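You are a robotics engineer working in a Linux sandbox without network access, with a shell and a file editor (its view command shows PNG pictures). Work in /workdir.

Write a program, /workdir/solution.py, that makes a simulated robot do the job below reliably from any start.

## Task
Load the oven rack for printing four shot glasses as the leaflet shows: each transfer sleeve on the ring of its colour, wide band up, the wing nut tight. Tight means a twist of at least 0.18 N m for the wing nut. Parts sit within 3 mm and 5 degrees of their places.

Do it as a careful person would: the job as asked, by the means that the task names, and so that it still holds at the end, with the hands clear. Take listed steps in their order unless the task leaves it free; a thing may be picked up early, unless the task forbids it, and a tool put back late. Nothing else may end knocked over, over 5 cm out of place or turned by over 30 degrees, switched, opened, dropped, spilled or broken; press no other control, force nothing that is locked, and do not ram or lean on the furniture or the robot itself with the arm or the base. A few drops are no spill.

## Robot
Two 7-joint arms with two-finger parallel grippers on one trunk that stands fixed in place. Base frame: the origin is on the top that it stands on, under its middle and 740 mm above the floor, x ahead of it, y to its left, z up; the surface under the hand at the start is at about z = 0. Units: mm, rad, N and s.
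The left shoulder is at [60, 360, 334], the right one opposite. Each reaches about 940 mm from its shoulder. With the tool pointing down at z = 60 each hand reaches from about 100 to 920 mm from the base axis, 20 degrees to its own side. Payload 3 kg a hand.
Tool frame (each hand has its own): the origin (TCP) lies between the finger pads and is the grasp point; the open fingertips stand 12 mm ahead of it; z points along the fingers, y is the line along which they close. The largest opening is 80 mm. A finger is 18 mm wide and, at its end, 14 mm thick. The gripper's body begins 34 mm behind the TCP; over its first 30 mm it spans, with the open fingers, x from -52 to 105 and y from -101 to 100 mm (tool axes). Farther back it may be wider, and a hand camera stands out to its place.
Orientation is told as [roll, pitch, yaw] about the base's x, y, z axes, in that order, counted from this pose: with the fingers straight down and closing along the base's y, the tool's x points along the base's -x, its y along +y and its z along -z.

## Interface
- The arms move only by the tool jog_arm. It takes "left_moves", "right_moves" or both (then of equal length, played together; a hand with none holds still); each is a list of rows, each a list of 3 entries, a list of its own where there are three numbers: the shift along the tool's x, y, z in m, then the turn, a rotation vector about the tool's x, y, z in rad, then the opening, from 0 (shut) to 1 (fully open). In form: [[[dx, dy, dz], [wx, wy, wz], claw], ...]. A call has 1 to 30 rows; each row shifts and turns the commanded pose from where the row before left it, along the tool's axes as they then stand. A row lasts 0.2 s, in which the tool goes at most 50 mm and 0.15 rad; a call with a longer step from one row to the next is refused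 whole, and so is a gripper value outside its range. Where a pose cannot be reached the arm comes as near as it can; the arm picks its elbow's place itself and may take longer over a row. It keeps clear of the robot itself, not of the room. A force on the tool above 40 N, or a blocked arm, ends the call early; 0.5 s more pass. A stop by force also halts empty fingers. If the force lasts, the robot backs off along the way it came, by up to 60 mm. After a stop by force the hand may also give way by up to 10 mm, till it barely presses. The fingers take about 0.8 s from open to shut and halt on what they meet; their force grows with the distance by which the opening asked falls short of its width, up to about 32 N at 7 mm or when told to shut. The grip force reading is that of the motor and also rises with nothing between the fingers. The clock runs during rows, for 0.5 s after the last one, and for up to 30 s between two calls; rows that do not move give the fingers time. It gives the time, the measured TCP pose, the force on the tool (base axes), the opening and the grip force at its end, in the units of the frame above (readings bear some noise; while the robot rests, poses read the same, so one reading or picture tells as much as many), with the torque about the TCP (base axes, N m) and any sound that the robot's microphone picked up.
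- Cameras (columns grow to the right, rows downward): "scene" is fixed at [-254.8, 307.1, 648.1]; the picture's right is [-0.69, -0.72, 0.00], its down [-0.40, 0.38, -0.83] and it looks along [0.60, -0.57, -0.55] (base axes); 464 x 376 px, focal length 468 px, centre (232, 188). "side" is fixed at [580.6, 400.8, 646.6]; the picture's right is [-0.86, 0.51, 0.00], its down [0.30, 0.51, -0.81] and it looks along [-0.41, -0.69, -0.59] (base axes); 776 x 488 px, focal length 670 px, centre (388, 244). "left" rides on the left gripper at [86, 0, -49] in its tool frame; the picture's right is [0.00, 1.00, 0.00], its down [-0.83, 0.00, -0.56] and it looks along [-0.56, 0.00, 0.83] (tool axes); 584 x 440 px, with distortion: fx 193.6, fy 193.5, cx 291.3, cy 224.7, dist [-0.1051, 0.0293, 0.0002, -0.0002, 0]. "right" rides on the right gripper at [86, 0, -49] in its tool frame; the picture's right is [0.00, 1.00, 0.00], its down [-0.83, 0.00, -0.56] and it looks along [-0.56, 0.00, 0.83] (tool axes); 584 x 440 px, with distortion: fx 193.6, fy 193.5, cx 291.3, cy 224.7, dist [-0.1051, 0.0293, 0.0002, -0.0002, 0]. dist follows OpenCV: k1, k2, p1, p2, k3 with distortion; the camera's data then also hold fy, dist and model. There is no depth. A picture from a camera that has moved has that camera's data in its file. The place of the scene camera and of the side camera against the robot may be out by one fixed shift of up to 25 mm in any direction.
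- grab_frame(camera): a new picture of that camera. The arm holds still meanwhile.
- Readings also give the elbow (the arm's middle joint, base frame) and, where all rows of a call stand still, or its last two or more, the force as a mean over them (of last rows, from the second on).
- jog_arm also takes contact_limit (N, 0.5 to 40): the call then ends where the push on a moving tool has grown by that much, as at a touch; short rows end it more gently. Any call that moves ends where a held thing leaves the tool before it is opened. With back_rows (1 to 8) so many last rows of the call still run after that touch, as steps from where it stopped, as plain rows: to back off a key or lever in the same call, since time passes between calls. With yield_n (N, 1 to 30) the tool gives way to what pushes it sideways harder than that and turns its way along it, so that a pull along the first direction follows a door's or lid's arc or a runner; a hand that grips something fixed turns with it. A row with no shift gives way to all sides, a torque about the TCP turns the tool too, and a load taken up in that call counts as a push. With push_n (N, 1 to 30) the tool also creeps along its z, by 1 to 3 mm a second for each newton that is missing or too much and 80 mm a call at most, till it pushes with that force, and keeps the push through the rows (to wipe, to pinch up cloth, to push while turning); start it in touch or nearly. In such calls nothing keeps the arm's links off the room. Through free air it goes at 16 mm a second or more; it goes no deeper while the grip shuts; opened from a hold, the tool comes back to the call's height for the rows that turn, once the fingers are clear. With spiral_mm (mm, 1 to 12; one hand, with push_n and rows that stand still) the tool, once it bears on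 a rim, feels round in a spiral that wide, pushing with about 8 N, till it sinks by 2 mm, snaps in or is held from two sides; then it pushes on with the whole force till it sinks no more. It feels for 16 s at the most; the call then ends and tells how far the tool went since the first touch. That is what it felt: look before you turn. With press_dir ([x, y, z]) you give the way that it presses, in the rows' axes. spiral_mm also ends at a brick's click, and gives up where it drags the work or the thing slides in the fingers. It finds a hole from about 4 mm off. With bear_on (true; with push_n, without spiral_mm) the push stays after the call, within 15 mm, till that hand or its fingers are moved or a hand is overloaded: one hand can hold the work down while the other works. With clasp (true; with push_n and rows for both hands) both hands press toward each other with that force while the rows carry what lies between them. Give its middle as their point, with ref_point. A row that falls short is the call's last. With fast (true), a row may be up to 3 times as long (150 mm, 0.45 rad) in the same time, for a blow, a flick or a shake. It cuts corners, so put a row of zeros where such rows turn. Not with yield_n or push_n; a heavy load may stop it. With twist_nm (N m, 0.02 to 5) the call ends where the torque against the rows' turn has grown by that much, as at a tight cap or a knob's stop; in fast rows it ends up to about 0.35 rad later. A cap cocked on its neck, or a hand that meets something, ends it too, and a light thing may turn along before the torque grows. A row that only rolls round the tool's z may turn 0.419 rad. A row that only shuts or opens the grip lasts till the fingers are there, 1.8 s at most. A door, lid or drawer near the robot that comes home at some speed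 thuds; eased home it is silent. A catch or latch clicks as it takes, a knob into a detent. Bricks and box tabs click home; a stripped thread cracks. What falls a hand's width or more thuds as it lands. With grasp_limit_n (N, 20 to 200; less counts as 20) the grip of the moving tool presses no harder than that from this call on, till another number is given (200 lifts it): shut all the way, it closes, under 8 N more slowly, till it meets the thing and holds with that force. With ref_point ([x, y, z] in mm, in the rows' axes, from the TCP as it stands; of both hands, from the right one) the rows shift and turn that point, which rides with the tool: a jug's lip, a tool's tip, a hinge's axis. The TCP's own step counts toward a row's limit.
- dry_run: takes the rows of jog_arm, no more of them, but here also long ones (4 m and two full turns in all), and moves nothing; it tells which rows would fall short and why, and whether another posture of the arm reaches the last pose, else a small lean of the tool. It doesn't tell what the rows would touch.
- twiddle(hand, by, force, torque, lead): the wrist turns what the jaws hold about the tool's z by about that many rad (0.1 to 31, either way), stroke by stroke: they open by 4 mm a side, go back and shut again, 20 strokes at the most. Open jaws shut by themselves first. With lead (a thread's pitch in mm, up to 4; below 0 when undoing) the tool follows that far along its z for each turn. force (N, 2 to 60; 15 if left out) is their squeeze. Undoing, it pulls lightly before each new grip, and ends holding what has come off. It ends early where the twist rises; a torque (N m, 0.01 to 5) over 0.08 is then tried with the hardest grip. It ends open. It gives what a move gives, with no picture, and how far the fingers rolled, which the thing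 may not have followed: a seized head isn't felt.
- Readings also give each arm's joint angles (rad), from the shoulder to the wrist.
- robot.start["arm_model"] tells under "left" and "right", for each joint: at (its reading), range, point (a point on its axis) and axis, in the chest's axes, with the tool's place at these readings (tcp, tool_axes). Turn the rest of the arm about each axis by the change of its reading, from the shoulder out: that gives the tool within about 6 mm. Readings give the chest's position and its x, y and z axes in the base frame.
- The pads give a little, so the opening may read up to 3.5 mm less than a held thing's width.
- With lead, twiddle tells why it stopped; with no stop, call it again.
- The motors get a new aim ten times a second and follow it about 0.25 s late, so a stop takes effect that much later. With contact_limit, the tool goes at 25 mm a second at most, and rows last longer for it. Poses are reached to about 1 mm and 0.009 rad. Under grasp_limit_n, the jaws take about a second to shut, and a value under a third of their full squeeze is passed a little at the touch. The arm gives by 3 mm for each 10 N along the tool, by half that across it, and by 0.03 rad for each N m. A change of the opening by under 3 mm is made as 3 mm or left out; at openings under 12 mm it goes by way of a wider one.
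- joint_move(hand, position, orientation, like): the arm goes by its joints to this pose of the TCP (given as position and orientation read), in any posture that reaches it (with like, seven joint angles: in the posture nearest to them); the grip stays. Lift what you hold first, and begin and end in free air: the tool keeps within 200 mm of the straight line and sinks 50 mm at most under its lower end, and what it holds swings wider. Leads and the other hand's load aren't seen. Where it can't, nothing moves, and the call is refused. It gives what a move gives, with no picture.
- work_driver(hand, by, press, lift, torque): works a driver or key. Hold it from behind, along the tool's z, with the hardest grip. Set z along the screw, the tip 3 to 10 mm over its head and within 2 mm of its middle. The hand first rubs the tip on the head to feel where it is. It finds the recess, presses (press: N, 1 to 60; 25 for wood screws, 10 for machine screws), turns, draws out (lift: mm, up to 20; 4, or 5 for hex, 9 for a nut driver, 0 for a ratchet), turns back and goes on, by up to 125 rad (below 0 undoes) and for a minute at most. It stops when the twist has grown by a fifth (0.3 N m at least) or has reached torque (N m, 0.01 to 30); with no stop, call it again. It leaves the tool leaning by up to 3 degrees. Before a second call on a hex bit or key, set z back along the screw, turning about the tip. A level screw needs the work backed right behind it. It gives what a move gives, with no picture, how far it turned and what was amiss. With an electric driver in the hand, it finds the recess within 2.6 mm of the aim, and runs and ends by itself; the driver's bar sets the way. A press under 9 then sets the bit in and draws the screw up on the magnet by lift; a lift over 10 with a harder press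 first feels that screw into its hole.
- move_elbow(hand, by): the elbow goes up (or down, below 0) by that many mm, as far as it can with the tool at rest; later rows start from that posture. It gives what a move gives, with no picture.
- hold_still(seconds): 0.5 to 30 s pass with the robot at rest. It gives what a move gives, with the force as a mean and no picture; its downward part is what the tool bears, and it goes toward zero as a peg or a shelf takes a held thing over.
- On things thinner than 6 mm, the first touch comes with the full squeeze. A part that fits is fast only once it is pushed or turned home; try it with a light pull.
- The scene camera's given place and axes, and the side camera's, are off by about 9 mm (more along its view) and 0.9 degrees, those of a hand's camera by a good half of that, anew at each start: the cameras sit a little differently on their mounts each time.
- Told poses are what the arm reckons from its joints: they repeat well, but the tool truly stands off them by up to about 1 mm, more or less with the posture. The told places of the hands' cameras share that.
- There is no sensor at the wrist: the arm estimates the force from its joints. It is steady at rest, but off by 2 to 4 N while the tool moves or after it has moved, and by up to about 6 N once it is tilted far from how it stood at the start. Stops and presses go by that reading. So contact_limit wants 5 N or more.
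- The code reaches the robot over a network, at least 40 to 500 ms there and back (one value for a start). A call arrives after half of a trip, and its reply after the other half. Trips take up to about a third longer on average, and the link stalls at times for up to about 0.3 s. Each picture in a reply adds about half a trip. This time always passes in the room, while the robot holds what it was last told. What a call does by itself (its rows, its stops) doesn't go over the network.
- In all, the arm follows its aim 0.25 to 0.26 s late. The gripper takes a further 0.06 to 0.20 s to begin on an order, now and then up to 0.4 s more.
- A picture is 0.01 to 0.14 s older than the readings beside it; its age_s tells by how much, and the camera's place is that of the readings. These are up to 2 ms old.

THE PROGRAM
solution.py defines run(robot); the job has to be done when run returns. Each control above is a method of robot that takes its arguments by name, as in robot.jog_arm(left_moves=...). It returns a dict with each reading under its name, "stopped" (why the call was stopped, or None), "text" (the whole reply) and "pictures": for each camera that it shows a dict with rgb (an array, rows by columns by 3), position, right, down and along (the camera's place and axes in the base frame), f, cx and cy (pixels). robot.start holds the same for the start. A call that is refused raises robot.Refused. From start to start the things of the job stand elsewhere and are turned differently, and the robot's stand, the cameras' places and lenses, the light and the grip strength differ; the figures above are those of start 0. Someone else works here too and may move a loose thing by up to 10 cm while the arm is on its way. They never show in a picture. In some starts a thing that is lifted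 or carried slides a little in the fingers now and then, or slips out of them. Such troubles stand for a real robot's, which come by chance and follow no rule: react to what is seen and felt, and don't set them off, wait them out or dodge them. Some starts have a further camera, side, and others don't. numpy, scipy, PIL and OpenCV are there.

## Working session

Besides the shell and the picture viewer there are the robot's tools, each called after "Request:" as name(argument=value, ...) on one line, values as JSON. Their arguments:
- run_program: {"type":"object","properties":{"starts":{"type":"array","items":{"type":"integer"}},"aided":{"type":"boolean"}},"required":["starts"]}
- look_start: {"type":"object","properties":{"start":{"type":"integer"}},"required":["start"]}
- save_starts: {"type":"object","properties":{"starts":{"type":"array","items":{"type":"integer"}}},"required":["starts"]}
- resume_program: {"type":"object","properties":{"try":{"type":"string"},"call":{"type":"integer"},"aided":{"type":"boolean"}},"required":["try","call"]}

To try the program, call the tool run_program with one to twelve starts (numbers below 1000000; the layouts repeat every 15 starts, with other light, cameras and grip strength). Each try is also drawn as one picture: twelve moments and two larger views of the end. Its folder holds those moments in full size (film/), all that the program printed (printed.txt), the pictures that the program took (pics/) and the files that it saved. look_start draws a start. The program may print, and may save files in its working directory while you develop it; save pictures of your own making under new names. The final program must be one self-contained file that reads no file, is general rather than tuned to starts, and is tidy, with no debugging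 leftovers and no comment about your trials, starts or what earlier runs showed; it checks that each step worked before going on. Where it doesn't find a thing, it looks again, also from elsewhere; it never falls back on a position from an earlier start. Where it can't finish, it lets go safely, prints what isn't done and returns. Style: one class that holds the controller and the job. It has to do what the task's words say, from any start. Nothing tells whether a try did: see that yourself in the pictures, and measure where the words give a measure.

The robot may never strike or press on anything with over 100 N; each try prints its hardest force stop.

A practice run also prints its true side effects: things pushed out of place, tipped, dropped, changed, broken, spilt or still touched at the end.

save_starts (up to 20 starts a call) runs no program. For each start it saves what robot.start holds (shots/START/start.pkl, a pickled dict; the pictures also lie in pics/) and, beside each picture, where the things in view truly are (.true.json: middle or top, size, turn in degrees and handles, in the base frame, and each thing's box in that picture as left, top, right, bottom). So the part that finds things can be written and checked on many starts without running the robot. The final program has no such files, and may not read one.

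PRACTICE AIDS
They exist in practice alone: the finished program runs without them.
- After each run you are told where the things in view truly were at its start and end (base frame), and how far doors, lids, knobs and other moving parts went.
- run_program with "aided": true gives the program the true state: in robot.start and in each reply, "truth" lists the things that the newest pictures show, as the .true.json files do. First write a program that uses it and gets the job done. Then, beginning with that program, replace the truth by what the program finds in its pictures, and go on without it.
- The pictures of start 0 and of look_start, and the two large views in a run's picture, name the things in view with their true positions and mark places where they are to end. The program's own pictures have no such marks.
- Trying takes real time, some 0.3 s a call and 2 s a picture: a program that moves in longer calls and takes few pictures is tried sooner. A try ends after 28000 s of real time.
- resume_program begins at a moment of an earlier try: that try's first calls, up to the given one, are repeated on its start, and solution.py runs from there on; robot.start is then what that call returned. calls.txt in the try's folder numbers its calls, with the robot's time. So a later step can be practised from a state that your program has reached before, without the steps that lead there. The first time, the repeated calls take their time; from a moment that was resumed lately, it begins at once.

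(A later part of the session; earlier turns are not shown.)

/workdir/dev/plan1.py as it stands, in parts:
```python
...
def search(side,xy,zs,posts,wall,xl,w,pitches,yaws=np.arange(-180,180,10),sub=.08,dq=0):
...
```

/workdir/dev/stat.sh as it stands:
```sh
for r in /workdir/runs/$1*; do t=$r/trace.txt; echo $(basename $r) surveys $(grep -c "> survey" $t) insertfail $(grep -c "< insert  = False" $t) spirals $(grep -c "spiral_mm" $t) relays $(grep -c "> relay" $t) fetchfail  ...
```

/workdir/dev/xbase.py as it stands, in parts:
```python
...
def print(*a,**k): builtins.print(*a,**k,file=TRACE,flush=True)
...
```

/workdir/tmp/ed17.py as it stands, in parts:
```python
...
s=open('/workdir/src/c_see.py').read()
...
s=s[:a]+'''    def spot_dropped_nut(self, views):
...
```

```bash
cd /workdir; bash dev/stat.sh 047 | cut -d' ' -f1-3,10,11,16,17 | tr '\n' ';'; echo; for s in 170 172 173 175 177 178; do echo == $s; grep "held thing left\|> fetch\|> survey\|shift_rack\|< fetch  = F\|< sight.*False" runs/054_start$s/trace.txt | grep -B1 -A1 "held thing left\|False\|survey" | sed 's/{sort.*//; s/F \[.*Tz//' | cut -c1-150; done
```

```text
047_start158 surveys 2 fetchfail 1 left 0;047_start159 surveys 2 fetchfail 1 left 0;047_start160 surveys 1 fetchfail 0 left 0;047_start161 surveys 1 fetchfail 0 left 0;047_start162 surveys 1 fetchfail 0 left 0;047_start163 surveys 1 fetchfail 0 left 0;047_start164 surveys 1 fetchfail 0 left 0;047_start165 surveys 1 fetchfail 0 left 0;047_start166 surveys 2 fetchfail 0 left 0;047_start167 surveys 8 fetchfail 0 left 1;047_start168 surveys 1 fetchfail 0 left 0;047_start169 surveys 1 fetchfail 0 left 0;
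== 170
> survey 
  > shift_rack [ 280.34 -379.21]
  < shift_rack  = True (20s)
   > fetch <glass [ 375.66 -529.08   -0.  ] y-0 q0.97> 
   > fetch <glass [ 402.1 -462.8   -0. ] y-0 q0.92> 
   > fetch <glass [ 289.19 -532.19   -0.  ] y-0 q0.99> 
   > fetch <glass [ 207.36 -525.45   -0.  ] y0 q1.01> 
   > fetch <sleeve:pink [ 170.19 -633.24    0.  ] y-0 q0.94> 
      #157 jog_a r t191 [171.6, -628.0, 95.4] [0, 42, 68]  -0.29 w 38.1 0.1  STOP stopped in row 4 (right hand): the held thing left the tool; the com
   < fetch  = False (9s)
 > survey sleeve
   > fetch <sleeve:pink [ 170.05 -632.24   -0.  ] y0 q0.95> 
--
   > fetch <wrap [ 219.39 -242.93    0.  ] y-0 q1.00> 
   > fetch <cross [ 424.19 -210.52    0.  ] y51 q1.08> 
   > fetch <nut [ 458.45 -346.1    -0.  ] y127 q0.82> 
== 172
> survey 
  > shift_rack [ 270.6  -292.01]
  < shift_rack  = True (19s)
   > fetch <glass [ 508.7  -333.43   -0.  ] y-0 q0.92> 
   > fetch <glass [ 440.97 -341.28    0.  ] y-0 q1.01> 
   > fetch <glass [ 290.46 -426.65   -0.  ] y-0 q0.99> 
   > fetch <glass [ 290.09 -427.03   -0.  ] y-0 q0.99> 
   > fetch <glass [ 211.   -423.86    0.  ] y0 q0.97> 
   > fetch <sleeve:orange [ 434.6  -406.72    0.  ] y0 q0.93> 
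   > fetch <sleeve:green [ 371.51 -494.68    0.  ] y0 q0.91> 
    < sight <sleeve:green [ 370.83 -493.94    0.  ] y0 q0.91> = False
   < fetch  = False (6s)
 > survey sleeve
   > fetch <sleeve:green [ 464.57 -512.5     0.  ] y-0 q0.88> 
--
   > fetch <wrap [ 104.09 -204.45   -0.  ] y0 q1.03> 
   > fetch <cross [ 460.76 -130.21   -0.  ] y50 q1.06> 
   > fetch <nut [ 423.97 -261.39    0.  ] y131 q0.78> 
      #463 joint r t629 [428.9, -287.7, 167.5] [0, 33, -40]  0.3 w 0.0 17.0 q [-1.6, -0.7, 1.6, 2.4, 0.9, 1.5, 0.0]  STOP stopped (right hand): the he
 > survey nut
   > fetch <nut [ 437.76 -289.67   -0.  ] y-41> 
== 173
> survey 
  > shift_rack [ 274.87 -370.31]
  < shift_rack  = True (20s)
   > fetch <glass [ 476.04 -436.6     0.  ] y0 q0.88> 
   > fetch <glass [ 422.02 -503.48    0.  ] y0 q0.84> 
   > fetch <glass [ 395.82 -438.13    0.  ] y0 q0.88> 
   > fetch <glass [ 198.43 -528.27    0.  ] y-0 q0.88> 
      #129 jog_a r t208 [200.0, -529.2, 99.3] [0, 34, -23]  -0.01 w 5.9 0.1  STOP stopped in row 4 (right hand): the held thing left the tool; the com
   < fetch  = False (10s)
 > survey glass
   > fetch <glass [ 198.02 -528.19    0.  ] y0 q0.93> 
   > fetch <sleeve:pink [ 132.85 -516.83   -0.  ] y-0 q0.80> 
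--
   > fetch <wrap [ 157.75 -183.34   -0.  ] y-0 q0.94> 
   > fetch <cross [ 439.31 -217.57   -0.  ] y46 q1.02> 
   > fetch <nut [ 413.18 -336.01    0.  ] y169 q0.71> 
      #463 jog_a r t684 [430.8, -351.0, 109.0] [0, 34, -41]  0.02 w 0.0 22.6  STOP stopped in row 4 (right hand): the held thing left the tool; the co
   < fetch  = False (8s)
 > survey nut
   > fetch <nut [ 434.08 -348.53    0.  ] y116> 
      #497 jog_a r t758 [433.6, -350.3, 42.4] [0, 26, -40]  0.05 w 0.0 22.4  STOP stopped in row 4 (right hand): the held thing left the tool; the com
   < fetch  = False (16s)
 > survey nut
   > fetch <nut [ 439.17 -347.54   -0.  ] y-66> 
== 175
> survey 
  > shift_rack [ 281.78 -386.85]
  < shift_rack  = True (18s)
   > fetch <glass [ 430.83 -513.47   -0.  ] y-0 q0.90> 
   > fetch <glass [ 429.27 -515.16   -0.  ] y-0 q0.90> 
   > fetch <glass [ 418.91 -455.61   -0.  ] y0 q0.91> 
   > fetch <glass [ 290.9  -517.79   -0.  ] y-0 q0.97> 
   > fetch <glass [ 206.35 -523.24   -0.  ] y0 q0.97> 
   > fetch <sleeve:orange [ 365.6  -625.99   -0.  ] y-0 q1.01> 
   > fetch <sleeve:pink [ 149.45 -621.49    0.  ] y0 q0.97> 
    < sight <sleeve:pink [ 149.06 -621.63    0.  ] y0 q0.97> = False
   < fetch  = False (18s)
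 > survey sleeve
   > fetch <sleeve:blue [ 278.3  -574.61    0.  ] y-0 q1.00> 
--
   > fetch <wrap [ 221.83 -237.51    0.  ] y0 q1.00> 
   > fetch <cross [ 429.21 -227.12    0.  ] y41 q1.10> 
   > fetch <nut [ 468.67 -380.44    0.  ] y149 q0.85> 
      #503 jog_a r t627 [465.6, -377.4, 42.5] [0, 34, 141]  -0.01 w 0.0 17.4  STOP stopped in row 4 (right hand): the held thing left the tool; the co
   < fetch  = False (7s)
 > survey nut
      #544 jog_a r t716 [399.5, -566.2, 66.6] [0, 34, 0]  0.33 w 14.3 0.1 {'contact_limit': 6} STOP stopped in row 5 (right hand): the held thing left
 > survey nut
      #580 joint r t791 [446.6, -565.9, 170.5] [7, -13, -136]  0.16 w 0.0 17.3 q [1.2, 0.8, -1.6, 2.6, 0.8, 0.7, 1.4]  STOP stopped (right hand): the 
 > survey nut
 > survey nut
 > survey nut
   > fetch <nut [ 414.28 -550.34    0.  ] y-76> 
== 177
> survey 
  > shift_rack [ 284.01 -393.89]
  < shift_rack  = True (18s)
   > fetch <glass [ 443.49 -445.12   -0.  ] y-0 q0.98> 
   > fetch <glass [ 367.93 -526.66   -0.  ] y-0 q0.96> 
      #72 jog_a r t110 [408.0, -510.3, 179.4] [0, 34, 23]  0.09 w 0.0 24.0  STOP stopped in row 5 (right hand): the held thing left the tool; the comm
   < fetch  = False (7s)
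 > survey glass
   > fetch <glass [ 292.64 -532.84   -0.  ] y0 q1.01> 
   > fetch <glass [ 229.31 -532.07   -0.  ] y-0 q0.96> 
   > fetch <glass [ 402.44 -519.73   18.88] y131 tilt83.0 q0.76> 
   > fetch <glass [ 474.62 -445.72    0.  ] y-72 q0.76> 
   > fetch <sleeve:orange [ 364.57 -609.07   -0.  ] y-0 q0.99> 
--
   > fetch <sleeve:blue [ 288.35 -594.4    -0.  ] y-0 q0.90> 
    < sight <sleeve:blue [ 288.34 -594.39   -0.  ] y-0 q0.90> = False
   < fetch  = False (8s)
 > survey sleeve
   > fetch <sleeve:blue [ 373.37 -642.03    0.  ] y0 q1.02> 
      #327 joint r t486 [490.3, -420.7, 222.6] [-20, 31, 37]  -0.03 w 37.9 0.1 q [-1.4, -0.4, 1.5, 2.5, -0.2, 1.0, -0.6]  STOP stopped (right hand): t
 > survey sleeve
   > fetch <sleeve:blue [ 530.41 -445.06   -0.  ] y-0 q1.01> 
--
   > fetch <wrap [ 218.36 -248.57    0.  ] y0 q1.05> 
   > fetch <cross [ 430.03 -212.64    0.  ] y55 q1.10> 
   > fetch <nut [ 430.18 -311.72    0.  ] y163 q0.87> 
      #576 jog_a r t787 [447.0, -331.3, 117.4] [0, 34, -47]  0.13 w 0.0 26.4  STOP stopped in row 5 (right hand): the held thing left the tool; the co
   < fetch  = False (6s)
 > survey nut
      #613 joint r t865 [473.5, -504.3, 214.1] [17, 33, 98]  -0.05 w 0.0 21.1 q [-0.5, -0.0, 0.4, 2.5, -0.7, 1.0, -1.3]  STOP stopped (right hand): th
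 > survey nut
   > fetch <nut [ 432.45 -376.91    0.  ] y-79> 
== 178
> survey 
  > shift_rack [ 281.3  -383.45]
  < shift_rack  = True (18s)
   > fetch <glass [ 419.75 -525.8    -0.  ] y0 q0.98> 
   > fetch <glass [ 438.62 -470.15    0.  ] y0 q0.90> 
   > fetch <glass [ 290.36 -526.17   -0.  ] y-0 q0.98> 
      #98 jog_a r t155 [315.8, -537.4, 149.3] [0, 34, -22]  0.21 w 0.0 26.7  STOP stopped in row 4 (right hand): the held thing left the tool; the com
   < fetch  = False (6s)
 > survey glass
   > fetch <glass [ 301.96 -530.55   -0.  ] y-0 q0.98> 
   > fetch <glass [ 228.92 -533.1     0.  ] y0 q0.97> 
   > fetch <sleeve:orange [ 362.51 -599.45   -0.  ] y-0 q0.91> 
--
   > fetch <wrap [ 218.92 -258.29   -0.  ] y0 q0.97> 
   > fetch <cross [ 419.37 -215.71   -0.  ] y41 q1.08> 
   > fetch <nut [ 426.39 -393.49   -0.  ] y-178 q0.75> 
```

```bash
cd /workdir; cat > tmp/t73.py <<'E'
import re,glob,numpy as np
for r in sorted(glob.glob('/workdir/runs/04[5-7]_*')+glob.glob('/workdir/runs/054_*')):
    T=open(r+'/trace.txt').read().split('\n'); out=[]; name=None; F={}
    for i,l in enumerate(T):
        m=re.search(r'> fetch <(\w+)',l)
        if m: name=m.group(1)
        m=re.search(r' w ([\d.]+) ([\d.]+)',l)
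        if m and 'held thing left' in l: out.append('%s(w%s F%s z%s)'%(name,last[0],last[1],re.search(r', ([\d.]+)\]',l).group(1)))
        if m:
            last=m.groups()
            if name=='nut' and 15<float(last[0])<19: F[name]=last[1]
    print(r[-8:],F,*out)
E
python tmp/t73.py
```

```text
start136 {'nut': '43.9'}
start137 {}
start138 {}
start139 {'nut': '37.5'}
start140 {'nut': '40.4'}
start141 {'nut': '36.8'}
start142 {'nut': '20.7'} glass(w37.4 F21.1 z165.3)
start143 {'nut': '34.3'}
start144 {'nut': '30.9'}
start145 {'nut': '45.1'}
start146 {'nut': '45.0'}
start147 {'nut': '29.8'}
start137 {'nut': '30.9'}
start138 {'nut': '38.2'}
start148 {'nut': '19.9'}
start149 {'nut': '20.9'}
start150 {'nut': '27.1'}
start151 {'nut': '44.0'}
start152 {'nut': '28.3'} wrap(w68.0 F0.1 z31.1)
start153 {'nut': '28.2'}
start154 {'nut': '43.1'}
start155 {'nut': '37.0'}
start156 {'nut': '32.3'}
start157 {'nut': '41.3'}
start158 {'nut': '26.3'}
start159 {'nut': '42.8'}
start160 {'nut': '32.7'}
start161 {'nut': '32.9'}
start162 {'nut': '34.9'}
start163 {'nut': '30.9'}
start164 {'nut': '36.7'}
start165 {'nut': '31.7'}
start166 {'nut': '45.3'}
start167 {'nut': '42.9'} nut(w15.9 F42.9 z165.5)
start168 {'nut': '32.0'}
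start169 {'nut': '40.0'}
start170 {'nut': '28.2'} sleeve(w40.8 F7.4 z95.4)
start171 {'nut': '30.0'}
start172 {'nut': '24.7'} nut(w16.9 F25.3 z167.5)
start173 {'nut': '29.1'} glass(w37.2 F29.0 z99.3) nut(w16.0 F29.5 z109.0) nut(w16.0 F29.4 z42.4)
start174 {'nut': '24.6'}
start175 {'nut': '21.9'} nut(w16.8 F22.4 z42.5) nut(w39.5 F21.8 z66.6) nut(w39.5 F21.9 z170.5)
start176 {'nut': '41.9'}
start177 {'nut': '35.6'} glass(w37.4 F35.1 z179.4) sleeve(w40.6 F0.1 z222.6) nut(w15.9 F35.4 z117.4) nut(w39.1 F35.3 z214.1)
start178 {'nut': '35.6'} glass(w37.4 F34.9 z149.3)
start179 {'nut': '29.4'}
start180 {'nut': '37.5'}
start181 {'nut': '30.4'}
```

Request:
run_program(starts=[182,183,184,185,186,187,188,189,190,191,192,193])

```text
start 182: the program ran to its end; ended at 1425 s after 646 calls; force stops 0; side effects: none; picture: runs/055_start182/film.png
truly, at the start (base frame, mm): oven rack middle [239.0, -287.0, 59.0], turned -90.0 degrees; white shot glass middle [177.0, -420.0, 40.0], turned -105.0 degrees; sunrise transfer sleeve middle [303.0, -422.0, 37.0], turned -103.0 degrees; silicone wrap middle [237.0, -137.0, 32.0], turned -86.0 degrees; white shot glass middle [381.0, -329.0, 40.0], turned -99.0 degrees; flower transfer sleeve middle [218.0, -494.0, 37.0], turned -66.0 degrees; silicone wrap middle [101.0, -93.0, 32.0], turned -77.0 degrees; white shot glass middle [460.0, -367.0, 40.0], turned -110.0 degrees; mountain transfer sleeve middle [429.0, -486.0, 37.0], turned -58.0 degrees; silicone wrap middle [314.0, -138.0, 32.0], turned -77.0 degrees; white shot glass middle [371.0, -405.0, 40.0], turned -124.0 degrees; wave transfer sleeve middle [314.0, -494.0, 37.0], turned -20.0 degrees; silicone wrap middle [235.0, -46.0, 32.0], turned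 -90.0 degrees; hold-down cross middle [431.0, -116.0, 8.0], turned -93.0 degrees; wing nut middle [445.0, -304.0, 11.0], turned -2.0 degrees; shipping label middle [412.0, 35.0, 75.0], turned -90.0 degrees
truly, at the end (base frame, mm): oven rack middle [272.0, -267.0, 59.0], turned -93.0 degrees; white shot glass middle [312.0, -312.0, 48.0], turned -47.0 degrees; sunrise transfer sleeve middle [231.0, -222.0, 45.0], turned -91.0 degrees; silicone wrap middle [237.0, -137.0, 32.0], turned -86.0 degrees; white shot glass middle [317.0, -225.0, 48.0], turned 177.0 degrees; flower transfer sleeve middle [227.0, -308.0, 45.0], turned -136.0 degrees; silicone wrap middle [101.0, -93.0, 32.0], turned -77.0 degrees; white shot glass middle [227.0, -308.0, 48.0], turned 83.0 degrees; mountain transfer sleeve middle [497.0, -419.0, 40.0], turned -76.0 degrees; silicone wrap middle [314.0, -138.0, 32.0], turned -77.0 degrees; white shot glass middle [230.0, -222.0, 48.0], turned -74.0 degrees; wave transfer sleeve middle [317.0, -226.0, 45.0], turned -7.0 degrees; silicone wrap middle [235.0, -46.0, 32.0], turned -90.0 degrees; hold-down cross middle [431.0, -116.0, 8.0], turned -93.0 degrees; wing nut middle [445.0, -304.0, 11.0], turned -2.0 degrees
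Stopped: a sleeve is not to be seen. Not done: the sleeves, the wraps, the cross, the wing nut, tightening it.

start 183: the program ran to its end; ended at 919 s after 587 calls; force stops 0; side effects: none; picture: runs/055_start183/film.png
truly, at the start (base frame, mm): oven rack middle [261.0, -397.0, 59.0], turned -90.0 degrees; white shot glass middle [131.0, -512.0, 40.0], turned -127.0 degrees; sunrise transfer sleeve middle [359.0, -591.0, 37.0], turned -79.0 degrees; silicone wrap middle [229.0, -237.0, 32.0], turned -90.0 degrees; white shot glass middle [383.0, -430.0, 40.0], turned -91.0 degrees; flower transfer sleeve middle [209.0, -601.0, 37.0], turned -93.0 degrees; silicone wrap middle [117.0, -171.0, 32.0], turned -60.0 degrees; white shot glass middle [466.0, -409.0, 40.0], turned -71.0 degrees; mountain transfer sleeve middle [452.0, -551.0, 37.0], turned -60.0 degrees; silicone wrap middle [317.0, -263.0, 32.0], turned -82.0 degrees; white shot glass middle [450.0, -477.0, 40.0], turned -73.0 degrees; wave transfer sleeve middle [277.0, -615.0, 37.0], turned -49.0 degrees; silicone wrap middle [287.0, -151.0, 32.0], turned -73.0 degrees; hold-down cross middle [435.0, -229.0, 8.0], turned -83.0 degrees; wing nut middle [451.0, -331.0, 11.0], turned -10.0 degrees; shipping label middle [412.0, -65.0, 75.0], turned -90.0 degrees
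truly, at the end (base frame, mm): oven rack middle [280.0, -380.0, 59.0], turned -88.0 degrees; white shot glass middle [324.0, -421.0, 48.0], turned -125.0 degrees; sunrise transfer sleeve middle [235.0, -338.0, 45.0], turned -56.0 degrees; silicone wrap middle [323.0, -335.0, 40.0], turned -123.0 degrees; white shot glass middle [322.0, -336.0, 48.0], turned -59.0 degrees; flower transfer sleeve middle [239.0, -425.0, 45.0], turned -175.0 degrees; silicone wrap middle [324.0, -422.0, 40.0], turned -166.0 degrees; white shot glass middle [236.0, -339.0, 48.0], turned -175.0 degrees; mountain transfer sleeve middle [324.0, -422.0, 45.0], turned 92.0 degrees; silicone wrap middle [239.0, -426.0, 40.0], turned -133.0 degrees; white shot glass middle [238.0, -425.0, 48.0], turned 18.0 degrees; wave transfer sleeve middle [323.0, -336.0, 45.0], turned -130.0 degrees; silicone wrap middle [235.0, -339.0, 40.0], turned -167.0 degrees; hold-down cross middle [279.0, -380.0, 96.0], turned 2.0 degrees; wing nut middle [280.0, -380.0, 115.0], turned 146.0 degrees
The rack is loaded and the wing nut is tight.

start 184: the program ran to its end; ended at 843 s after 579 calls; force stops 0; side effects: none; picture: runs/055_start184/film.png
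truly, at the start (base frame, mm): oven rack middle [269.0, -400.0, 59.0], turned -92.0 degrees; white shot glass middle [128.0, -497.0, 40.0], turned -79.0 degrees; sunrise transfer sleeve middle [359.0, -607.0, 37.0], turned -94.0 degrees; silicone wrap middle [179.0, -263.0, 32.0], turned -100.0 degrees; white shot glass middle [286.0, -529.0, 40.0], turned -88.0 degrees; flower transfer sleeve middle [182.0, -627.0, 37.0], turned -102.0 degrees; silicone wrap middle [157.0, -143.0, 32.0], turned -91.0 degrees; white shot glass middle [407.0, -419.0, 40.0], turned -115.0 degrees; mountain transfer sleeve middle [449.0, -632.0, 37.0], turned -52.0 degrees; silicone wrap middle [277.0, -240.0, 32.0], turned -84.0 degrees; white shot glass middle [423.0, -515.0, 40.0], turned -64.0 degrees; wave transfer sleeve middle [347.0, -530.0, 37.0], turned -15.0 degrees; silicone wrap middle [268.0, -149.0, 32.0], turned -83.0 degrees; hold-down cross middle [422.0, -206.0, 8.0], turned -87.0 degrees; wing nut middle [446.0, -321.0, 11.0], turned -28.0 degrees; shipping label middle [412.0, -65.0, 75.0], turned -90.0 degrees
truly, at the end (base frame, mm): oven rack middle [285.0, -395.0, 59.0], turned -93.0 degrees; white shot glass middle [325.0, -440.0, 48.0], turned -90.0 degrees; sunrise transfer sleeve middle [244.0, -350.0, 45.0], turned -112.0 degrees; silicone wrap middle [326.0, -439.0, 40.0], turned -138.0 degrees; white shot glass middle [330.0, -354.0, 48.0], turned -151.0 degrees; flower transfer sleeve middle [240.0, -436.0, 45.0], turned 144.0 degrees; silicone wrap middle [329.0, -355.0, 40.0], turned -140.0 degrees; white shot glass middle [240.0, -436.0, 48.0], turned 144.0 degrees; mountain transfer sleeve middle [326.0, -440.0, 45.0], turned 140.0 degrees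; silicone wrap middle [239.0, -436.0, 40.0], turned -165.0 degrees; white shot glass middle [245.0, -350.0, 48.0], turned -157.0 degrees; wave transfer sleeve middle [330.0, -354.0, 45.0], turned -19.0 degrees; silicone wrap middle [244.0, -349.0, 40.0], turned 157.0 degrees; hold-down cross middle [285.0, -395.0, 96.0], turned -3.0 degrees; wing nut middle [285.0, -395.0, 115.0], turned 98.0 degrees
The rack is loaded and the wing nut is tight.

start 185: the program ran to its end; ended at 753 s after 568 calls; force stops 0; side effects: none; picture: runs/055_start185/film.png
truly, at the start (base frame, mm): oven rack middle [245.0, -390.0, 59.0], turned -93.0 degrees; white shot glass middle [208.0, -525.0, 40.0], turned -97.0 degrees; sunrise transfer sleeve middle [363.0, -638.0, 37.0], turned -83.0 degrees; silicone wrap middle [220.0, -243.0, 32.0], turned -114.0 degrees; white shot glass middle [290.0, -532.0, 40.0], turned -94.0 degrees; flower transfer sleeve middle [171.0, -632.0, 37.0], turned -51.0 degrees; silicone wrap middle [169.0, -147.0, 32.0], turned -106.0 degrees; white shot glass middle [403.0, -463.0, 40.0], turned -78.0 degrees; mountain transfer sleeve middle [448.0, -568.0, 37.0], turned -65.0 degrees; silicone wrap middle [313.0, -253.0, 32.0], turned -97.0 degrees; white shot glass middle [377.0, -529.0, 40.0], turned -105.0 degrees; wave transfer sleeve middle [279.0, -599.0, 37.0], turned -47.0 degrees; silicone wrap middle [298.0, -154.0, 32.0], turned -82.0 degrees; hold-down cross middle [425.0, -210.0, 8.0], turned -84.0 degrees; wing nut middle [459.0, -346.0, 11.0], turned -53.0 degrees; shipping label middle [412.0, -65.0, 75.0], turned -90.0 degrees
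truly, at the end (base frame, mm): oven rack middle [282.0, -384.0, 59.0], turned -93.0 degrees; white shot glass middle [323.0, -428.0, 48.0], turned -122.0 degrees; sunrise transfer sleeve middle [241.0, -337.0, 45.0], turned -112.0 degrees; silicone wrap middle [322.0, -428.0, 40.0], turned -138.0 degrees; white shot glass middle [327.0, -342.0, 48.0], turned -149.0 degrees; flower transfer sleeve middle [236.0, -425.0, 45.0], turned 158.0 degrees; silicone wrap middle [327.0, -344.0, 40.0], turned -130.0 degrees; white shot glass middle [237.0, -425.0, 48.0], turned -171.0 degrees; mountain transfer sleeve middle [322.0, -428.0, 45.0], turned -180.0 degrees; silicone wrap middle [235.0, -425.0, 40.0], turned -153.0 degrees; white shot glass middle [242.0, -338.0, 48.0], turned -91.0 degrees; wave transfer sleeve middle [327.0, -343.0, 45.0], turned -102.0 degrees; silicone wrap middle [241.0, -337.0, 40.0], turned -169.0 degrees; hold-down cross middle [282.0, -384.0, 96.0], turned -3.0 degrees; wing nut middle [282.0, -384.0, 115.0], turned 117.0 degrees
The rack is loaded and the wing nut is tight.

start 186: the program ran to its end; ended at 743 s after 561 calls; force stops 0; side effects: none; picture: runs/055_start186/film.png
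truly, at the start (base frame, mm): oven rack middle [237.0, -397.0, 59.0], turned -85.0 degrees; white shot glass middle [224.0, -534.0, 40.0], turned -97.0 degrees; sunrise transfer sleeve middle [365.0, -624.0, 37.0], turned -108.0 degrees; silicone wrap middle [176.0, -252.0, 32.0], turned -97.0 degrees; white shot glass middle [294.0, -531.0, 40.0], turned -83.0 degrees; flower transfer sleeve middle [156.0, -561.0, 37.0], turned -49.0 degrees; silicone wrap middle [234.0, -159.0, 32.0], turned -95.0 degrees; white shot glass middle [403.0, -406.0, 40.0], turned -85.0 degrees; mountain transfer sleeve middle [450.0, -617.0, 37.0], turned -38.0 degrees; silicone wrap middle [266.0, -240.0, 32.0], turned -107.0 degrees; white shot glass middle [394.0, -498.0, 40.0], turned -88.0 degrees; wave transfer sleeve middle [260.0, -609.0, 37.0], turned -50.0 degrees; silicone wrap middle [305.0, -165.0, 32.0], turned -90.0 degrees; hold-down cross middle [414.0, -226.0, 8.0], turned -96.0 degrees; wing nut middle [445.0, -345.0, 11.0], turned -17.0 degrees; shipping label middle [412.0, -65.0, 75.0], turned -90.0 degrees
truly, at the end (base frame, mm): oven rack middle [276.0, -395.0, 59.0], turned -86.0 degrees; white shot glass middle [322.0, -436.0, 48.0], turned -100.0 degrees; sunrise transfer sleeve middle [230.0, -357.0, 45.0], turned -125.0 degrees; silicone wrap middle [322.0, -438.0, 40.0], turned -144.0 degrees; white shot glass middle [316.0, -349.0, 48.0], turned -94.0 degrees; flower transfer sleeve middle [237.0, -442.0, 45.0], turned -81.0 degrees; silicone wrap middle [236.0, -442.0, 40.0], turned -145.0 degrees; white shot glass middle [237.0, -441.0, 48.0], turned 174.0 degrees; mountain transfer sleeve middle [322.0, -437.0, 45.0], turned -168.0 degrees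; silicone wrap middle [315.0, -348.0, 40.0], turned -116.0 degrees; white shot glass middle [230.0, -356.0, 48.0], turned -92.0 degrees; wave transfer sleeve middle [316.0, -349.0, 45.0], turned -98.0 degrees; silicone wrap middle [229.0, -357.0, 40.0], turned -64.0 degrees; hold-down cross middle [276.0, -395.0, 96.0], turned 5.0 degrees; wing nut middle [276.0, -395.0, 115.0], turned 125.0 degrees
The rack is loaded and the wing nut is tight.

start 187: the program ran to its end; ended at 976 s after 564 calls; force stops 0; side effects: none; picture: runs/055_start187/film.png
truly, at the start (base frame, mm): oven rack middle [254.0, -291.0, 59.0], turned -81.0 degrees; white shot glass middle [211.0, -423.0, 40.0], turned -88.0 degrees; sunrise transfer sleeve middle [434.0, -406.0, 37.0], turned -114.0 degrees; silicone wrap middle [104.0, -204.0, 32.0], turned -76.0 degrees; white shot glass middle [290.0, -426.0, 40.0], turned -90.0 degrees; flower transfer sleeve middle [181.0, -501.0, 37.0], turned -49.0 degrees; silicone wrap middle [118.0, -63.0, 32.0], turned -85.0 degrees; white shot glass middle [441.0, -341.0, 40.0], turned -79.0 degrees; mountain transfer sleeve middle [371.0, -494.0, 37.0], turned -80.0 degrees; silicone wrap middle [346.0, -138.0, 32.0], turned -78.0 degrees; white shot glass middle [509.0, -333.0, 40.0], turned -90.0 degrees; wave transfer sleeve middle [265.0, -536.0, 37.0], turned -31.0 degrees; silicone wrap middle [250.0, -90.0, 32.0], turned -108.0 degrees; hold-down cross middle [461.0, -130.0, 8.0], turned -85.0 degrees; wing nut middle [424.0, -261.0, 11.0], turned -49.0 degrees; shipping label middle [412.0, 35.0, 75.0], turned -90.0 degrees
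truly, at the end (base frame, mm): oven rack middle [271.0, -291.0, 59.0], turned -82.0 degrees; white shot glass middle [307.0, -243.0, 48.0], turned -5.0 degrees; sunrise transfer sleeve middle [223.0, -253.0, 45.0], turned -114.0 degrees; silicone wrap middle [308.0, -243.0, 40.0], turned -121.0 degrees; white shot glass middle [320.0, -328.0, 48.0], turned -59.0 degrees; flower transfer sleeve middle [235.0, -340.0, 45.0], turned -101.0 degrees; silicone wrap middle [320.0, -328.0, 40.0], turned -48.0 degrees; white shot glass middle [222.0, -254.0, 48.0], turned -63.0 degrees; mountain transfer sleeve middle [320.0, -327.0, 45.0], turned -124.0 degrees; silicone wrap middle [235.0, -339.0, 40.0], turned 152.0 degrees; white shot glass middle [234.0, -340.0, 48.0], turned 83.0 degrees; wave transfer sleeve middle [308.0, -242.0, 45.0], turned -92.0 degrees; silicone wrap middle [223.0, -253.0, 40.0], turned -63.0 degrees; hold-down cross middle [272.0, -292.0, 96.0], turned 99.0 degrees; wing nut middle [271.0, -291.0, 115.0], turned -37.0 degrees
The rack is loaded and the wing nut is tight.

start 188: the program ran to its end; ended at 798 s after 572 calls; force stops 0; side effects: none; picture: runs/055_start188/film.png
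truly, at the start (base frame, mm): oven rack middle [238.0, -386.0, 59.0], turned -93.0 degrees; white shot glass middle [198.0, -528.0, 40.0], turned -104.0 degrees; sunrise transfer sleeve middle [295.0, -527.0, 37.0], turned -104.0 degrees; silicone wrap middle [226.0, -246.0, 32.0], turned -90.0 degrees; white shot glass middle [395.0, -438.0, 40.0], turned -116.0 degrees; flower transfer sleeve middle [134.0, -516.0, 37.0], turned -87.0 degrees; silicone wrap middle [157.0, -185.0, 32.0], turned -89.0 degrees; white shot glass middle [475.0, -437.0, 40.0], turned -97.0 degrees; mountain transfer sleeve middle [501.0, -580.0, 37.0], turned -60.0 degrees; silicone wrap middle [306.0, -248.0, 32.0], turned -88.0 degrees; white shot glass middle [421.0, -504.0, 40.0], turned -109.0 degrees; wave transfer sleeve middle [330.0, -629.0, 37.0], turned -44.0 degrees; silicone wrap middle [259.0, -149.0, 32.0], turned -111.0 degrees; hold-down cross middle [437.0, -218.0, 8.0], turned -89.0 degrees; wing nut middle [412.0, -336.0, 11.0], turned -12.0 degrees; shipping label middle [412.0, -65.0, 75.0], turned -90.0 degrees
truly, at the end (base frame, mm): oven rack middle [274.0, -372.0, 59.0], turned -93.0 degrees; white shot glass middle [315.0, -417.0, 48.0], turned -129.0 degrees; sunrise transfer sleeve middle [234.0, -327.0, 45.0], turned -56.0 degrees; silicone wrap middle [320.0, -330.0, 40.0], turned -114.0 degrees; white shot glass middle [320.0, -331.0, 48.0], turned -96.0 degrees; flower transfer sleeve middle [229.0, -414.0, 45.0], turned -109.0 degrees; silicone wrap middle [315.0, -415.0, 40.0], turned -126.0 degrees; white shot glass middle [233.0, -326.0, 48.0], turned 163.0 degrees; mountain transfer sleeve middle [315.0, -416.0, 45.0], turned -108.0 degrees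; silicone wrap middle [229.0, -413.0, 40.0], turned -110.0 degrees; white shot glass middle [229.0, -413.0, 48.0], turned -142.0 degrees; wave transfer sleeve middle [320.0, -330.0, 45.0], turned -105.0 degrees; silicone wrap middle [233.0, -327.0, 40.0], turned 164.0 degrees; hold-down cross middle [274.0, -371.0, 96.0], turned -3.0 degrees; wing nut middle [274.0, -372.0, 115.0], turned -33.0 degrees
The rack is loaded and the wing nut is tight.

start 189: the program ran to its end; ended at 819 s after 534 calls; force stops 0; side effects: none; picture: runs/055_start189/film.png
truly, at the start (base frame, mm): oven rack middle [247.0, -384.0, 59.0], turned -92.0 degrees; white shot glass middle [227.0, -507.0, 40.0], turned -86.0 degrees; sunrise transfer sleeve middle [362.0, -554.0, 37.0], turned -94.0 degrees; silicone wrap middle [226.0, -247.0, 32.0], turned -96.0 degrees; white shot glass middle [299.0, -519.0, 40.0], turned -87.0 degrees; flower transfer sleeve middle [182.0, -594.0, 37.0], turned -54.0 degrees; silicone wrap middle [222.0, -173.0, 32.0], turned -90.0 degrees; white shot glass middle [404.0, -435.0, 40.0], turned -102.0 degrees; mountain transfer sleeve middle [407.0, -626.0, 37.0], turned -72.0 degrees; silicone wrap middle [302.0, -238.0, 32.0], turned -92.0 degrees; white shot glass middle [429.0, -518.0, 40.0], turned -113.0 degrees; wave transfer sleeve middle [265.0, -606.0, 37.0], turned -48.0 degrees; silicone wrap middle [311.0, -141.0, 32.0], turned -87.0 degrees; hold-down cross middle [413.0, -201.0, 8.0], turned -87.0 degrees; wing nut middle [377.0, -328.0, 11.0], turned -32.0 degrees; leaflet middle [658.0, 175.0, 139.0], turned -90.0 degrees
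truly, at the end (base frame, mm): oven rack middle [264.0, -367.0, 59.0], turned -90.0 degrees; white shot glass middle [307.0, -409.0, 48.0], turned -115.0 degrees; sunrise transfer sleeve middle [221.0, -324.0, 45.0], turned -65.0 degrees; silicone wrap middle [307.0, -409.0, 40.0], turned -133.0 degrees; white shot glass middle [306.0, -323.0, 48.0], turned -131.0 degrees; flower transfer sleeve middle [221.0, -410.0, 45.0], turned -121.0 degrees; silicone wrap middle [305.0, -324.0, 40.0], turned -149.0 degrees; white shot glass middle [221.0, -409.0, 48.0], turned 146.0 degrees; mountain transfer sleeve middle [307.0, -409.0, 45.0], turned 177.0 degrees; silicone wrap middle [220.0, -411.0, 40.0], turned -118.0 degrees; white shot glass middle [220.0, -324.0, 48.0], turned -134.0 degrees; wave transfer sleeve middle [306.0, -324.0, 45.0], turned -125.0 degrees; silicone wrap middle [220.0, -324.0, 40.0], turned -23.0 degrees; hold-down cross middle [264.0, -366.0, 96.0], turned 0.0 degrees; wing nut middle [264.0, -367.0, 115.0], turned -78.0 degrees
The rack is loaded and the wing nut is tight.

start 190: the program ran to its end; ended at 985 s after 584 calls; force stops 0; side effects: none; picture: runs/055_start190/film.png
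truly, at the start (base frame, mm): oven rack middle [257.0, -394.0, 59.0], turned -92.0 degrees; white shot glass middle [206.0, -523.0, 40.0], turned -79.0 degrees; sunrise transfer sleeve middle [365.0, -625.0, 37.0], turned -85.0 degrees; silicone wrap middle [221.0, -237.0, 32.0], turned -89.0 degrees; white shot glass middle [291.0, -518.0, 40.0], turned -91.0 degrees; flower transfer sleeve middle [149.0, -621.0, 37.0], turned -77.0 degrees; silicone wrap middle [134.0, -159.0, 32.0], turned -119.0 degrees; white shot glass middle [419.0, -455.0, 40.0], turned -86.0 degrees; mountain transfer sleeve middle [454.0, -584.0, 37.0], turned -35.0 degrees; silicone wrap middle [291.0, -247.0, 32.0], turned -89.0 degrees; white shot glass middle [431.0, -514.0, 40.0], turned -92.0 degrees; wave transfer sleeve middle [278.0, -574.0, 37.0], turned -2.0 degrees; silicone wrap middle [306.0, -158.0, 32.0], turned -79.0 degrees; hold-down cross middle [429.0, -227.0, 8.0], turned -93.0 degrees; wing nut middle [468.0, -380.0, 11.0], turned -31.0 degrees; leaflet middle [626.0, -352.0, 139.0], turned -86.0 degrees
truly, at the end (base frame, mm): oven rack middle [283.0, -386.0, 59.0], turned -92.0 degrees; white shot glass middle [324.0, -432.0, 48.0], turned -112.0 degrees; sunrise transfer sleeve middle [242.0, -341.0, 45.0], turned -104.0 degrees; silicone wrap middle [324.0, -432.0, 40.0], turned -120.0 degrees; white shot glass middle [327.0, -345.0, 48.0], turned -154.0 degrees; flower transfer sleeve middle [238.0, -428.0, 45.0], turned 129.0 degrees; silicone wrap middle [327.0, -346.0, 40.0], turned 157.0 degrees; white shot glass middle [238.0, -427.0, 48.0], turned 166.0 degrees; mountain transfer sleeve middle [324.0, -432.0, 45.0], turned -89.0 degrees; silicone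 wrap middle [238.0, -428.0, 40.0], turned -138.0 degrees; white shot glass middle [241.0, -342.0, 48.0], turned -20.0 degrees; wave transfer sleeve middle [328.0, -346.0, 45.0], turned -11.0 degrees; silicone wrap middle [242.0, -341.0, 40.0], turned -179.0 degrees; hold-down cross middle [283.0, -387.0, 96.0], turned -2.0 degrees; wing nut middle [283.0, -386.0, 115.0], turned 144.0 degrees
truly, parts that move: brown carton back top flap turns from 90 (shut) to 0 (open) degrees: 0 at the start, 0 to 0 on the way, 0 at the end
The rack is loaded and the wing nut is tight.

start 191: the program ran to its end; ended at 765 s after 594 calls; force stops 0; side effects: none; picture: runs/055_start191/film.png
truly, at the start (base frame, mm): oven rack middle [293.0, -384.0, 59.0], turned -89.0 degrees; white shot glass middle [130.0, -490.0, 40.0], turned -101.0 degrees; sunrise transfer sleeve middle [366.0, -599.0, 37.0], turned -89.0 degrees; silicone wrap middle [150.0, -267.0, 32.0], turned -106.0 degrees; white shot glass middle [248.0, -513.0, 40.0], turned -80.0 degrees; flower transfer sleeve middle [100.0, -583.0, 37.0], turned -84.0 degrees; silicone wrap middle [234.0, -191.0, 32.0], turned -78.0 degrees; white shot glass middle [341.0, -525.0, 40.0], turned -89.0 degrees; mountain transfer sleeve middle [443.0, -622.0, 37.0], turned -67.0 degrees; silicone wrap middle [305.0, -248.0, 32.0], turned -90.0 degrees; white shot glass middle [430.0, -510.0, 40.0], turned -112.0 degrees; wave transfer sleeve middle [291.0, -603.0, 37.0], turned -37.0 degrees; silicone wrap middle [322.0, -174.0, 32.0], turned -85.0 degrees; hold-down cross middle [424.0, -225.0, 8.0], turned -87.0 degrees; wing nut middle [443.0, -449.0, 11.0], turned -36.0 degrees; leaflet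 middle [585.0, -441.0, 139.0], turned -90.0 degrees
truly, at the end (base frame, mm): oven rack middle [293.0, -384.0, 59.0], turned -89.0 degrees; white shot glass middle [337.0, -427.0, 48.0], turned -115.0 degrees; sunrise transfer sleeve middle [250.0, -341.0, 45.0], turned -121.0 degrees; silicone wrap middle [338.0, -425.0, 40.0], turned 173.0 degrees; white shot glass middle [336.0, -340.0, 48.0], turned -79.0 degrees; flower transfer sleeve middle [250.0, -427.0, 45.0], turned 178.0 degrees; silicone wrap middle [336.0, -341.0, 40.0], turned -101.0 degrees; white shot glass middle [251.0, -427.0, 48.0], turned -163.0 degrees; mountain transfer sleeve middle [337.0, -426.0, 45.0], turned 160.0 degrees; silicone wrap middle [251.0, -428.0, 40.0], turned -144.0 degrees; white shot glass middle [251.0, -342.0, 48.0], turned -171.0 degrees; wave transfer sleeve middle [335.0, -341.0, 45.0], turned -30.0 degrees; silicone wrap middle [249.0, -341.0, 40.0], turned -30.0 degrees; hold-down cross middle [294.0, -384.0, 96.0], turned 91.0 degrees; wing nut middle [293.0, -384.0, 115.0], turned 118.0 degrees
The rack is loaded and the wing nut is tight.

start 192: the program ran to its end; ended at 770 s after 548 calls; force stops 0; side effects: none; picture: runs/055_start192/film.png
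truly, at the start (base frame, mm): oven rack middle [259.0, -403.0, 59.0], turned -93.0 degrees; white shot glass middle [229.0, -533.0, 40.0], turned -92.0 degrees; sunrise transfer sleeve middle [364.0, -609.0, 37.0], turned -84.0 degrees; silicone wrap middle [218.0, -250.0, 32.0], turned -88.0 degrees; white shot glass middle [292.0, -534.0, 40.0], turned -89.0 degrees; silicone wrap middle [134.0, -160.0, 32.0], turned -78.0 degrees; white shot glass middle [443.0, -446.0, 40.0], turned -108.0 degrees; mountain transfer sleeve middle [457.0, -539.0, 37.0], turned -23.0 degrees; silicone wrap middle [321.0, -257.0, 32.0], turned -96.0 degrees; white shot glass middle [367.0, -528.0, 40.0], turned -90.0 degrees; wave transfer sleeve middle [288.0, -595.0, 37.0], turned 6.0 degrees; silicone wrap middle [280.0, -151.0, 32.0], turned -72.0 degrees; hold-down cross middle [429.0, -213.0, 8.0], turned -80.0 degrees; wing nut middle [429.0, -312.0, 11.0], turned -17.0 degrees; shipping label middle [412.0, -65.0, 75.0], turned -90.0 degrees; label feeder middle [438.0, -65.0, 38.0], turned -90.0 degrees
truly, at the end (base frame, mm): oven rack middle [284.0, -391.0, 59.0], turned -93.0 degrees; white shot glass middle [323.0, -436.0, 48.0], turned -126.0 degrees; sunrise transfer sleeve middle [243.0, -344.0, 45.0], turned -102.0 degrees; silicone wrap middle [323.0, -434.0, 40.0], turned -97.0 degrees; white shot glass middle [328.0, -351.0, 48.0], turned -160.0 degrees; flower transfer sleeve middle [237.0, -431.0, 45.0], turned -128.0 degrees; silicone wrap middle [329.0, -351.0, 40.0], turned -165.0 degrees; white shot glass middle [243.0, -345.0, 48.0], turned -127.0 degrees; mountain transfer sleeve middle [323.0, -435.0, 45.0], turned -94.0 degrees; silicone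 wrap middle [237.0, -432.0, 40.0], turned -129.0 degrees; white shot glass middle [238.0, -432.0, 48.0], turned -168.0 degrees; wave transfer sleeve middle [329.0, -350.0, 45.0], turned -32.0 degrees; silicone wrap middle [243.0, -343.0, 40.0], turned -172.0 degrees; hold-down cross middle [283.0, -391.0, 96.0], turned -3.0 degrees; wing nut middle [284.0, -391.0, 115.0], turned -11.0 degrees
The rack is loaded and the wing nut is tight.

start 193: the program ran to its end; ended at 945 s after 598 calls; force stops 0; side effects: none; picture: runs/055_start193/film.png
truly, at the start (base frame, mm): oven rack middle [269.0, -391.0, 59.0], turned -89.0 degrees; white shot glass middle [229.0, -532.0, 40.0], turned -96.0 degrees; sunrise transfer sleeve middle [362.0, -598.0, 37.0], turned -90.0 degrees; silicone wrap middle [219.0, -258.0, 32.0], turned -92.0 degrees; white shot glass middle [290.0, -526.0, 40.0], turned -90.0 degrees; silicone wrap middle [161.0, -162.0, 32.0], turned -93.0 degrees; white shot glass middle [439.0, -470.0, 40.0], turned -85.0 degrees; mountain transfer sleeve middle [443.0, -629.0, 37.0], turned -59.0 degrees; silicone wrap middle [298.0, -252.0, 32.0], turned -96.0 degrees; white shot glass middle [420.0, -526.0, 40.0], turned -92.0 degrees; wave transfer sleeve middle [259.0, -604.0, 37.0], turned -54.0 degrees; silicone wrap middle [293.0, -146.0, 32.0], turned -86.0 degrees; hold-down cross middle [419.0, -216.0, 8.0], turned -94.0 degrees; wing nut middle [427.0, -393.0, 11.0], turned 2.0 degrees; leaflet middle [605.0, -426.0, 139.0], turned -89.0 degrees; shipping label middle [412.0, -65.0, 75.0], turned -90.0 degrees
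truly, at the end (base frame, mm): oven rack middle [271.0, -392.0, 59.0], turned -88.0 degrees; white shot glass middle [316.0, -435.0, 48.0], turned -110.0 degrees; sunrise transfer sleeve middle [226.0, -351.0, 45.0], turned -79.0 degrees; silicone wrap middle [315.0, -434.0, 40.0], turned -95.0 degrees; white shot glass middle [313.0, -348.0, 48.0], turned -103.0 degrees; flower transfer sleeve middle [228.0, -436.0, 45.0], turned -76.0 degrees; silicone wrap middle [313.0, -350.0, 40.0], turned -132.0 degrees; white shot glass middle [229.0, -436.0, 48.0], turned 137.0 degrees; mountain transfer sleeve middle [315.0, -434.0, 45.0], turned -178.0 degrees; silicone wrap middle [227.0, -435.0, 40.0], turned -145.0 degrees; white shot glass middle [226.0, -351.0, 48.0], turned 113.0 degrees; wave transfer sleeve middle [313.0, -349.0, 45.0], turned -58.0 degrees; silicone wrap middle [227.0, -351.0, 40.0], turned 124.0 degrees; hold-down cross middle [271.0, -392.0, 96.0], turned 1.0 degrees; wing nut middle [271.0, -392.0, 115.0], turned -42.0 degrees
The rack is loaded and the wing nut is tight.
```

```bash
cd /workdir; bash dev/stat.sh 055 | cut -d' ' -f1-5,10-13,16-25
```

```text
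055_start182 surveys 11 insertfail 0 fetchfail 1 delivfail 1 left 2 leant 0 blocked 0 fallen 10 tracebacks 0
055_start183 surveys 1 insertfail 0 fetchfail 0 delivfail 0 left 0 leant 0 blocked 0 fallen 0 tracebacks 0
055_start184 surveys 1 insertfail 0 fetchfail 0 delivfail 0 left 0 leant 0 blocked 0 fallen 0 tracebacks 0
055_start185 surveys 1 insertfail 0 fetchfail 0 delivfail 0 left 0 leant 0 blocked 0 fallen 0 tracebacks 0
055_start186 surveys 1 insertfail 0 fetchfail 0 delivfail 0 left 0 leant 0 blocked 0 fallen 0 tracebacks 0
055_start187 surveys 1 insertfail 0 fetchfail 0 delivfail 0 left 0 leant 0 blocked 0 fallen 0 tracebacks 0
055_start188 surveys 2 insertfail 0 fetchfail 1 delivfail 0 left 0 leant 0 blocked 0 fallen 0 tracebacks 0
055_start189 surveys 1 insertfail 0 fetchfail 0 delivfail 0 left 0 leant 0 blocked 0 fallen 0 tracebacks 0
055_start190 surveys 2 insertfail 0 fetchfail 1 delivfail 0 left 1 leant 0 blocked 0 fallen 0 tracebacks 0
055_start191 surveys 1 insertfail 0 fetchfail 0 delivfail 0 left 0 leant 0 blocked 0 fallen 0 tracebacks 0
055_start192 surveys 2 insertfail 0 fetchfail 1 delivfail 0 left 0 leant 0 blocked 0 fallen 0 tracebacks 0
055_start193 surveys 2 insertfail 0 fetchfail 0 delivfail 0 left 0 leant 0 blocked 0 fallen 0 tracebacks 0
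```

```bash
cd /workdir && ls runs | tail -30 && wc -l src/*.py && ls runs/055_start182
```

```text
048_start167
049_start167
050_start167
051_start161
052_start161
053_start161
054_start170
054_start171
054_start172
054_start173
054_start174
054_start175
054_start176
054_start177
054_start178
054_start179
054_start180
054_start181
055_start182
055_start183
055_start184
055_start185
055_start186
055_start187
055_start188
055_start189
055_start190
055_start191
055_start192
055_start193
  114 src/a_head.py
  190 src/b_math.py
  270 src/b_see.py
   13 src/c_init.py
  283 src/c_see.py
  251 src/d_move.py
  526 src/e_job.py
    4 src/f_tail.py
 1651 total
calls.txt
film
film.png
log.pkl
pics
printed.txt
solution.py
state.pkl
trace.txt
```

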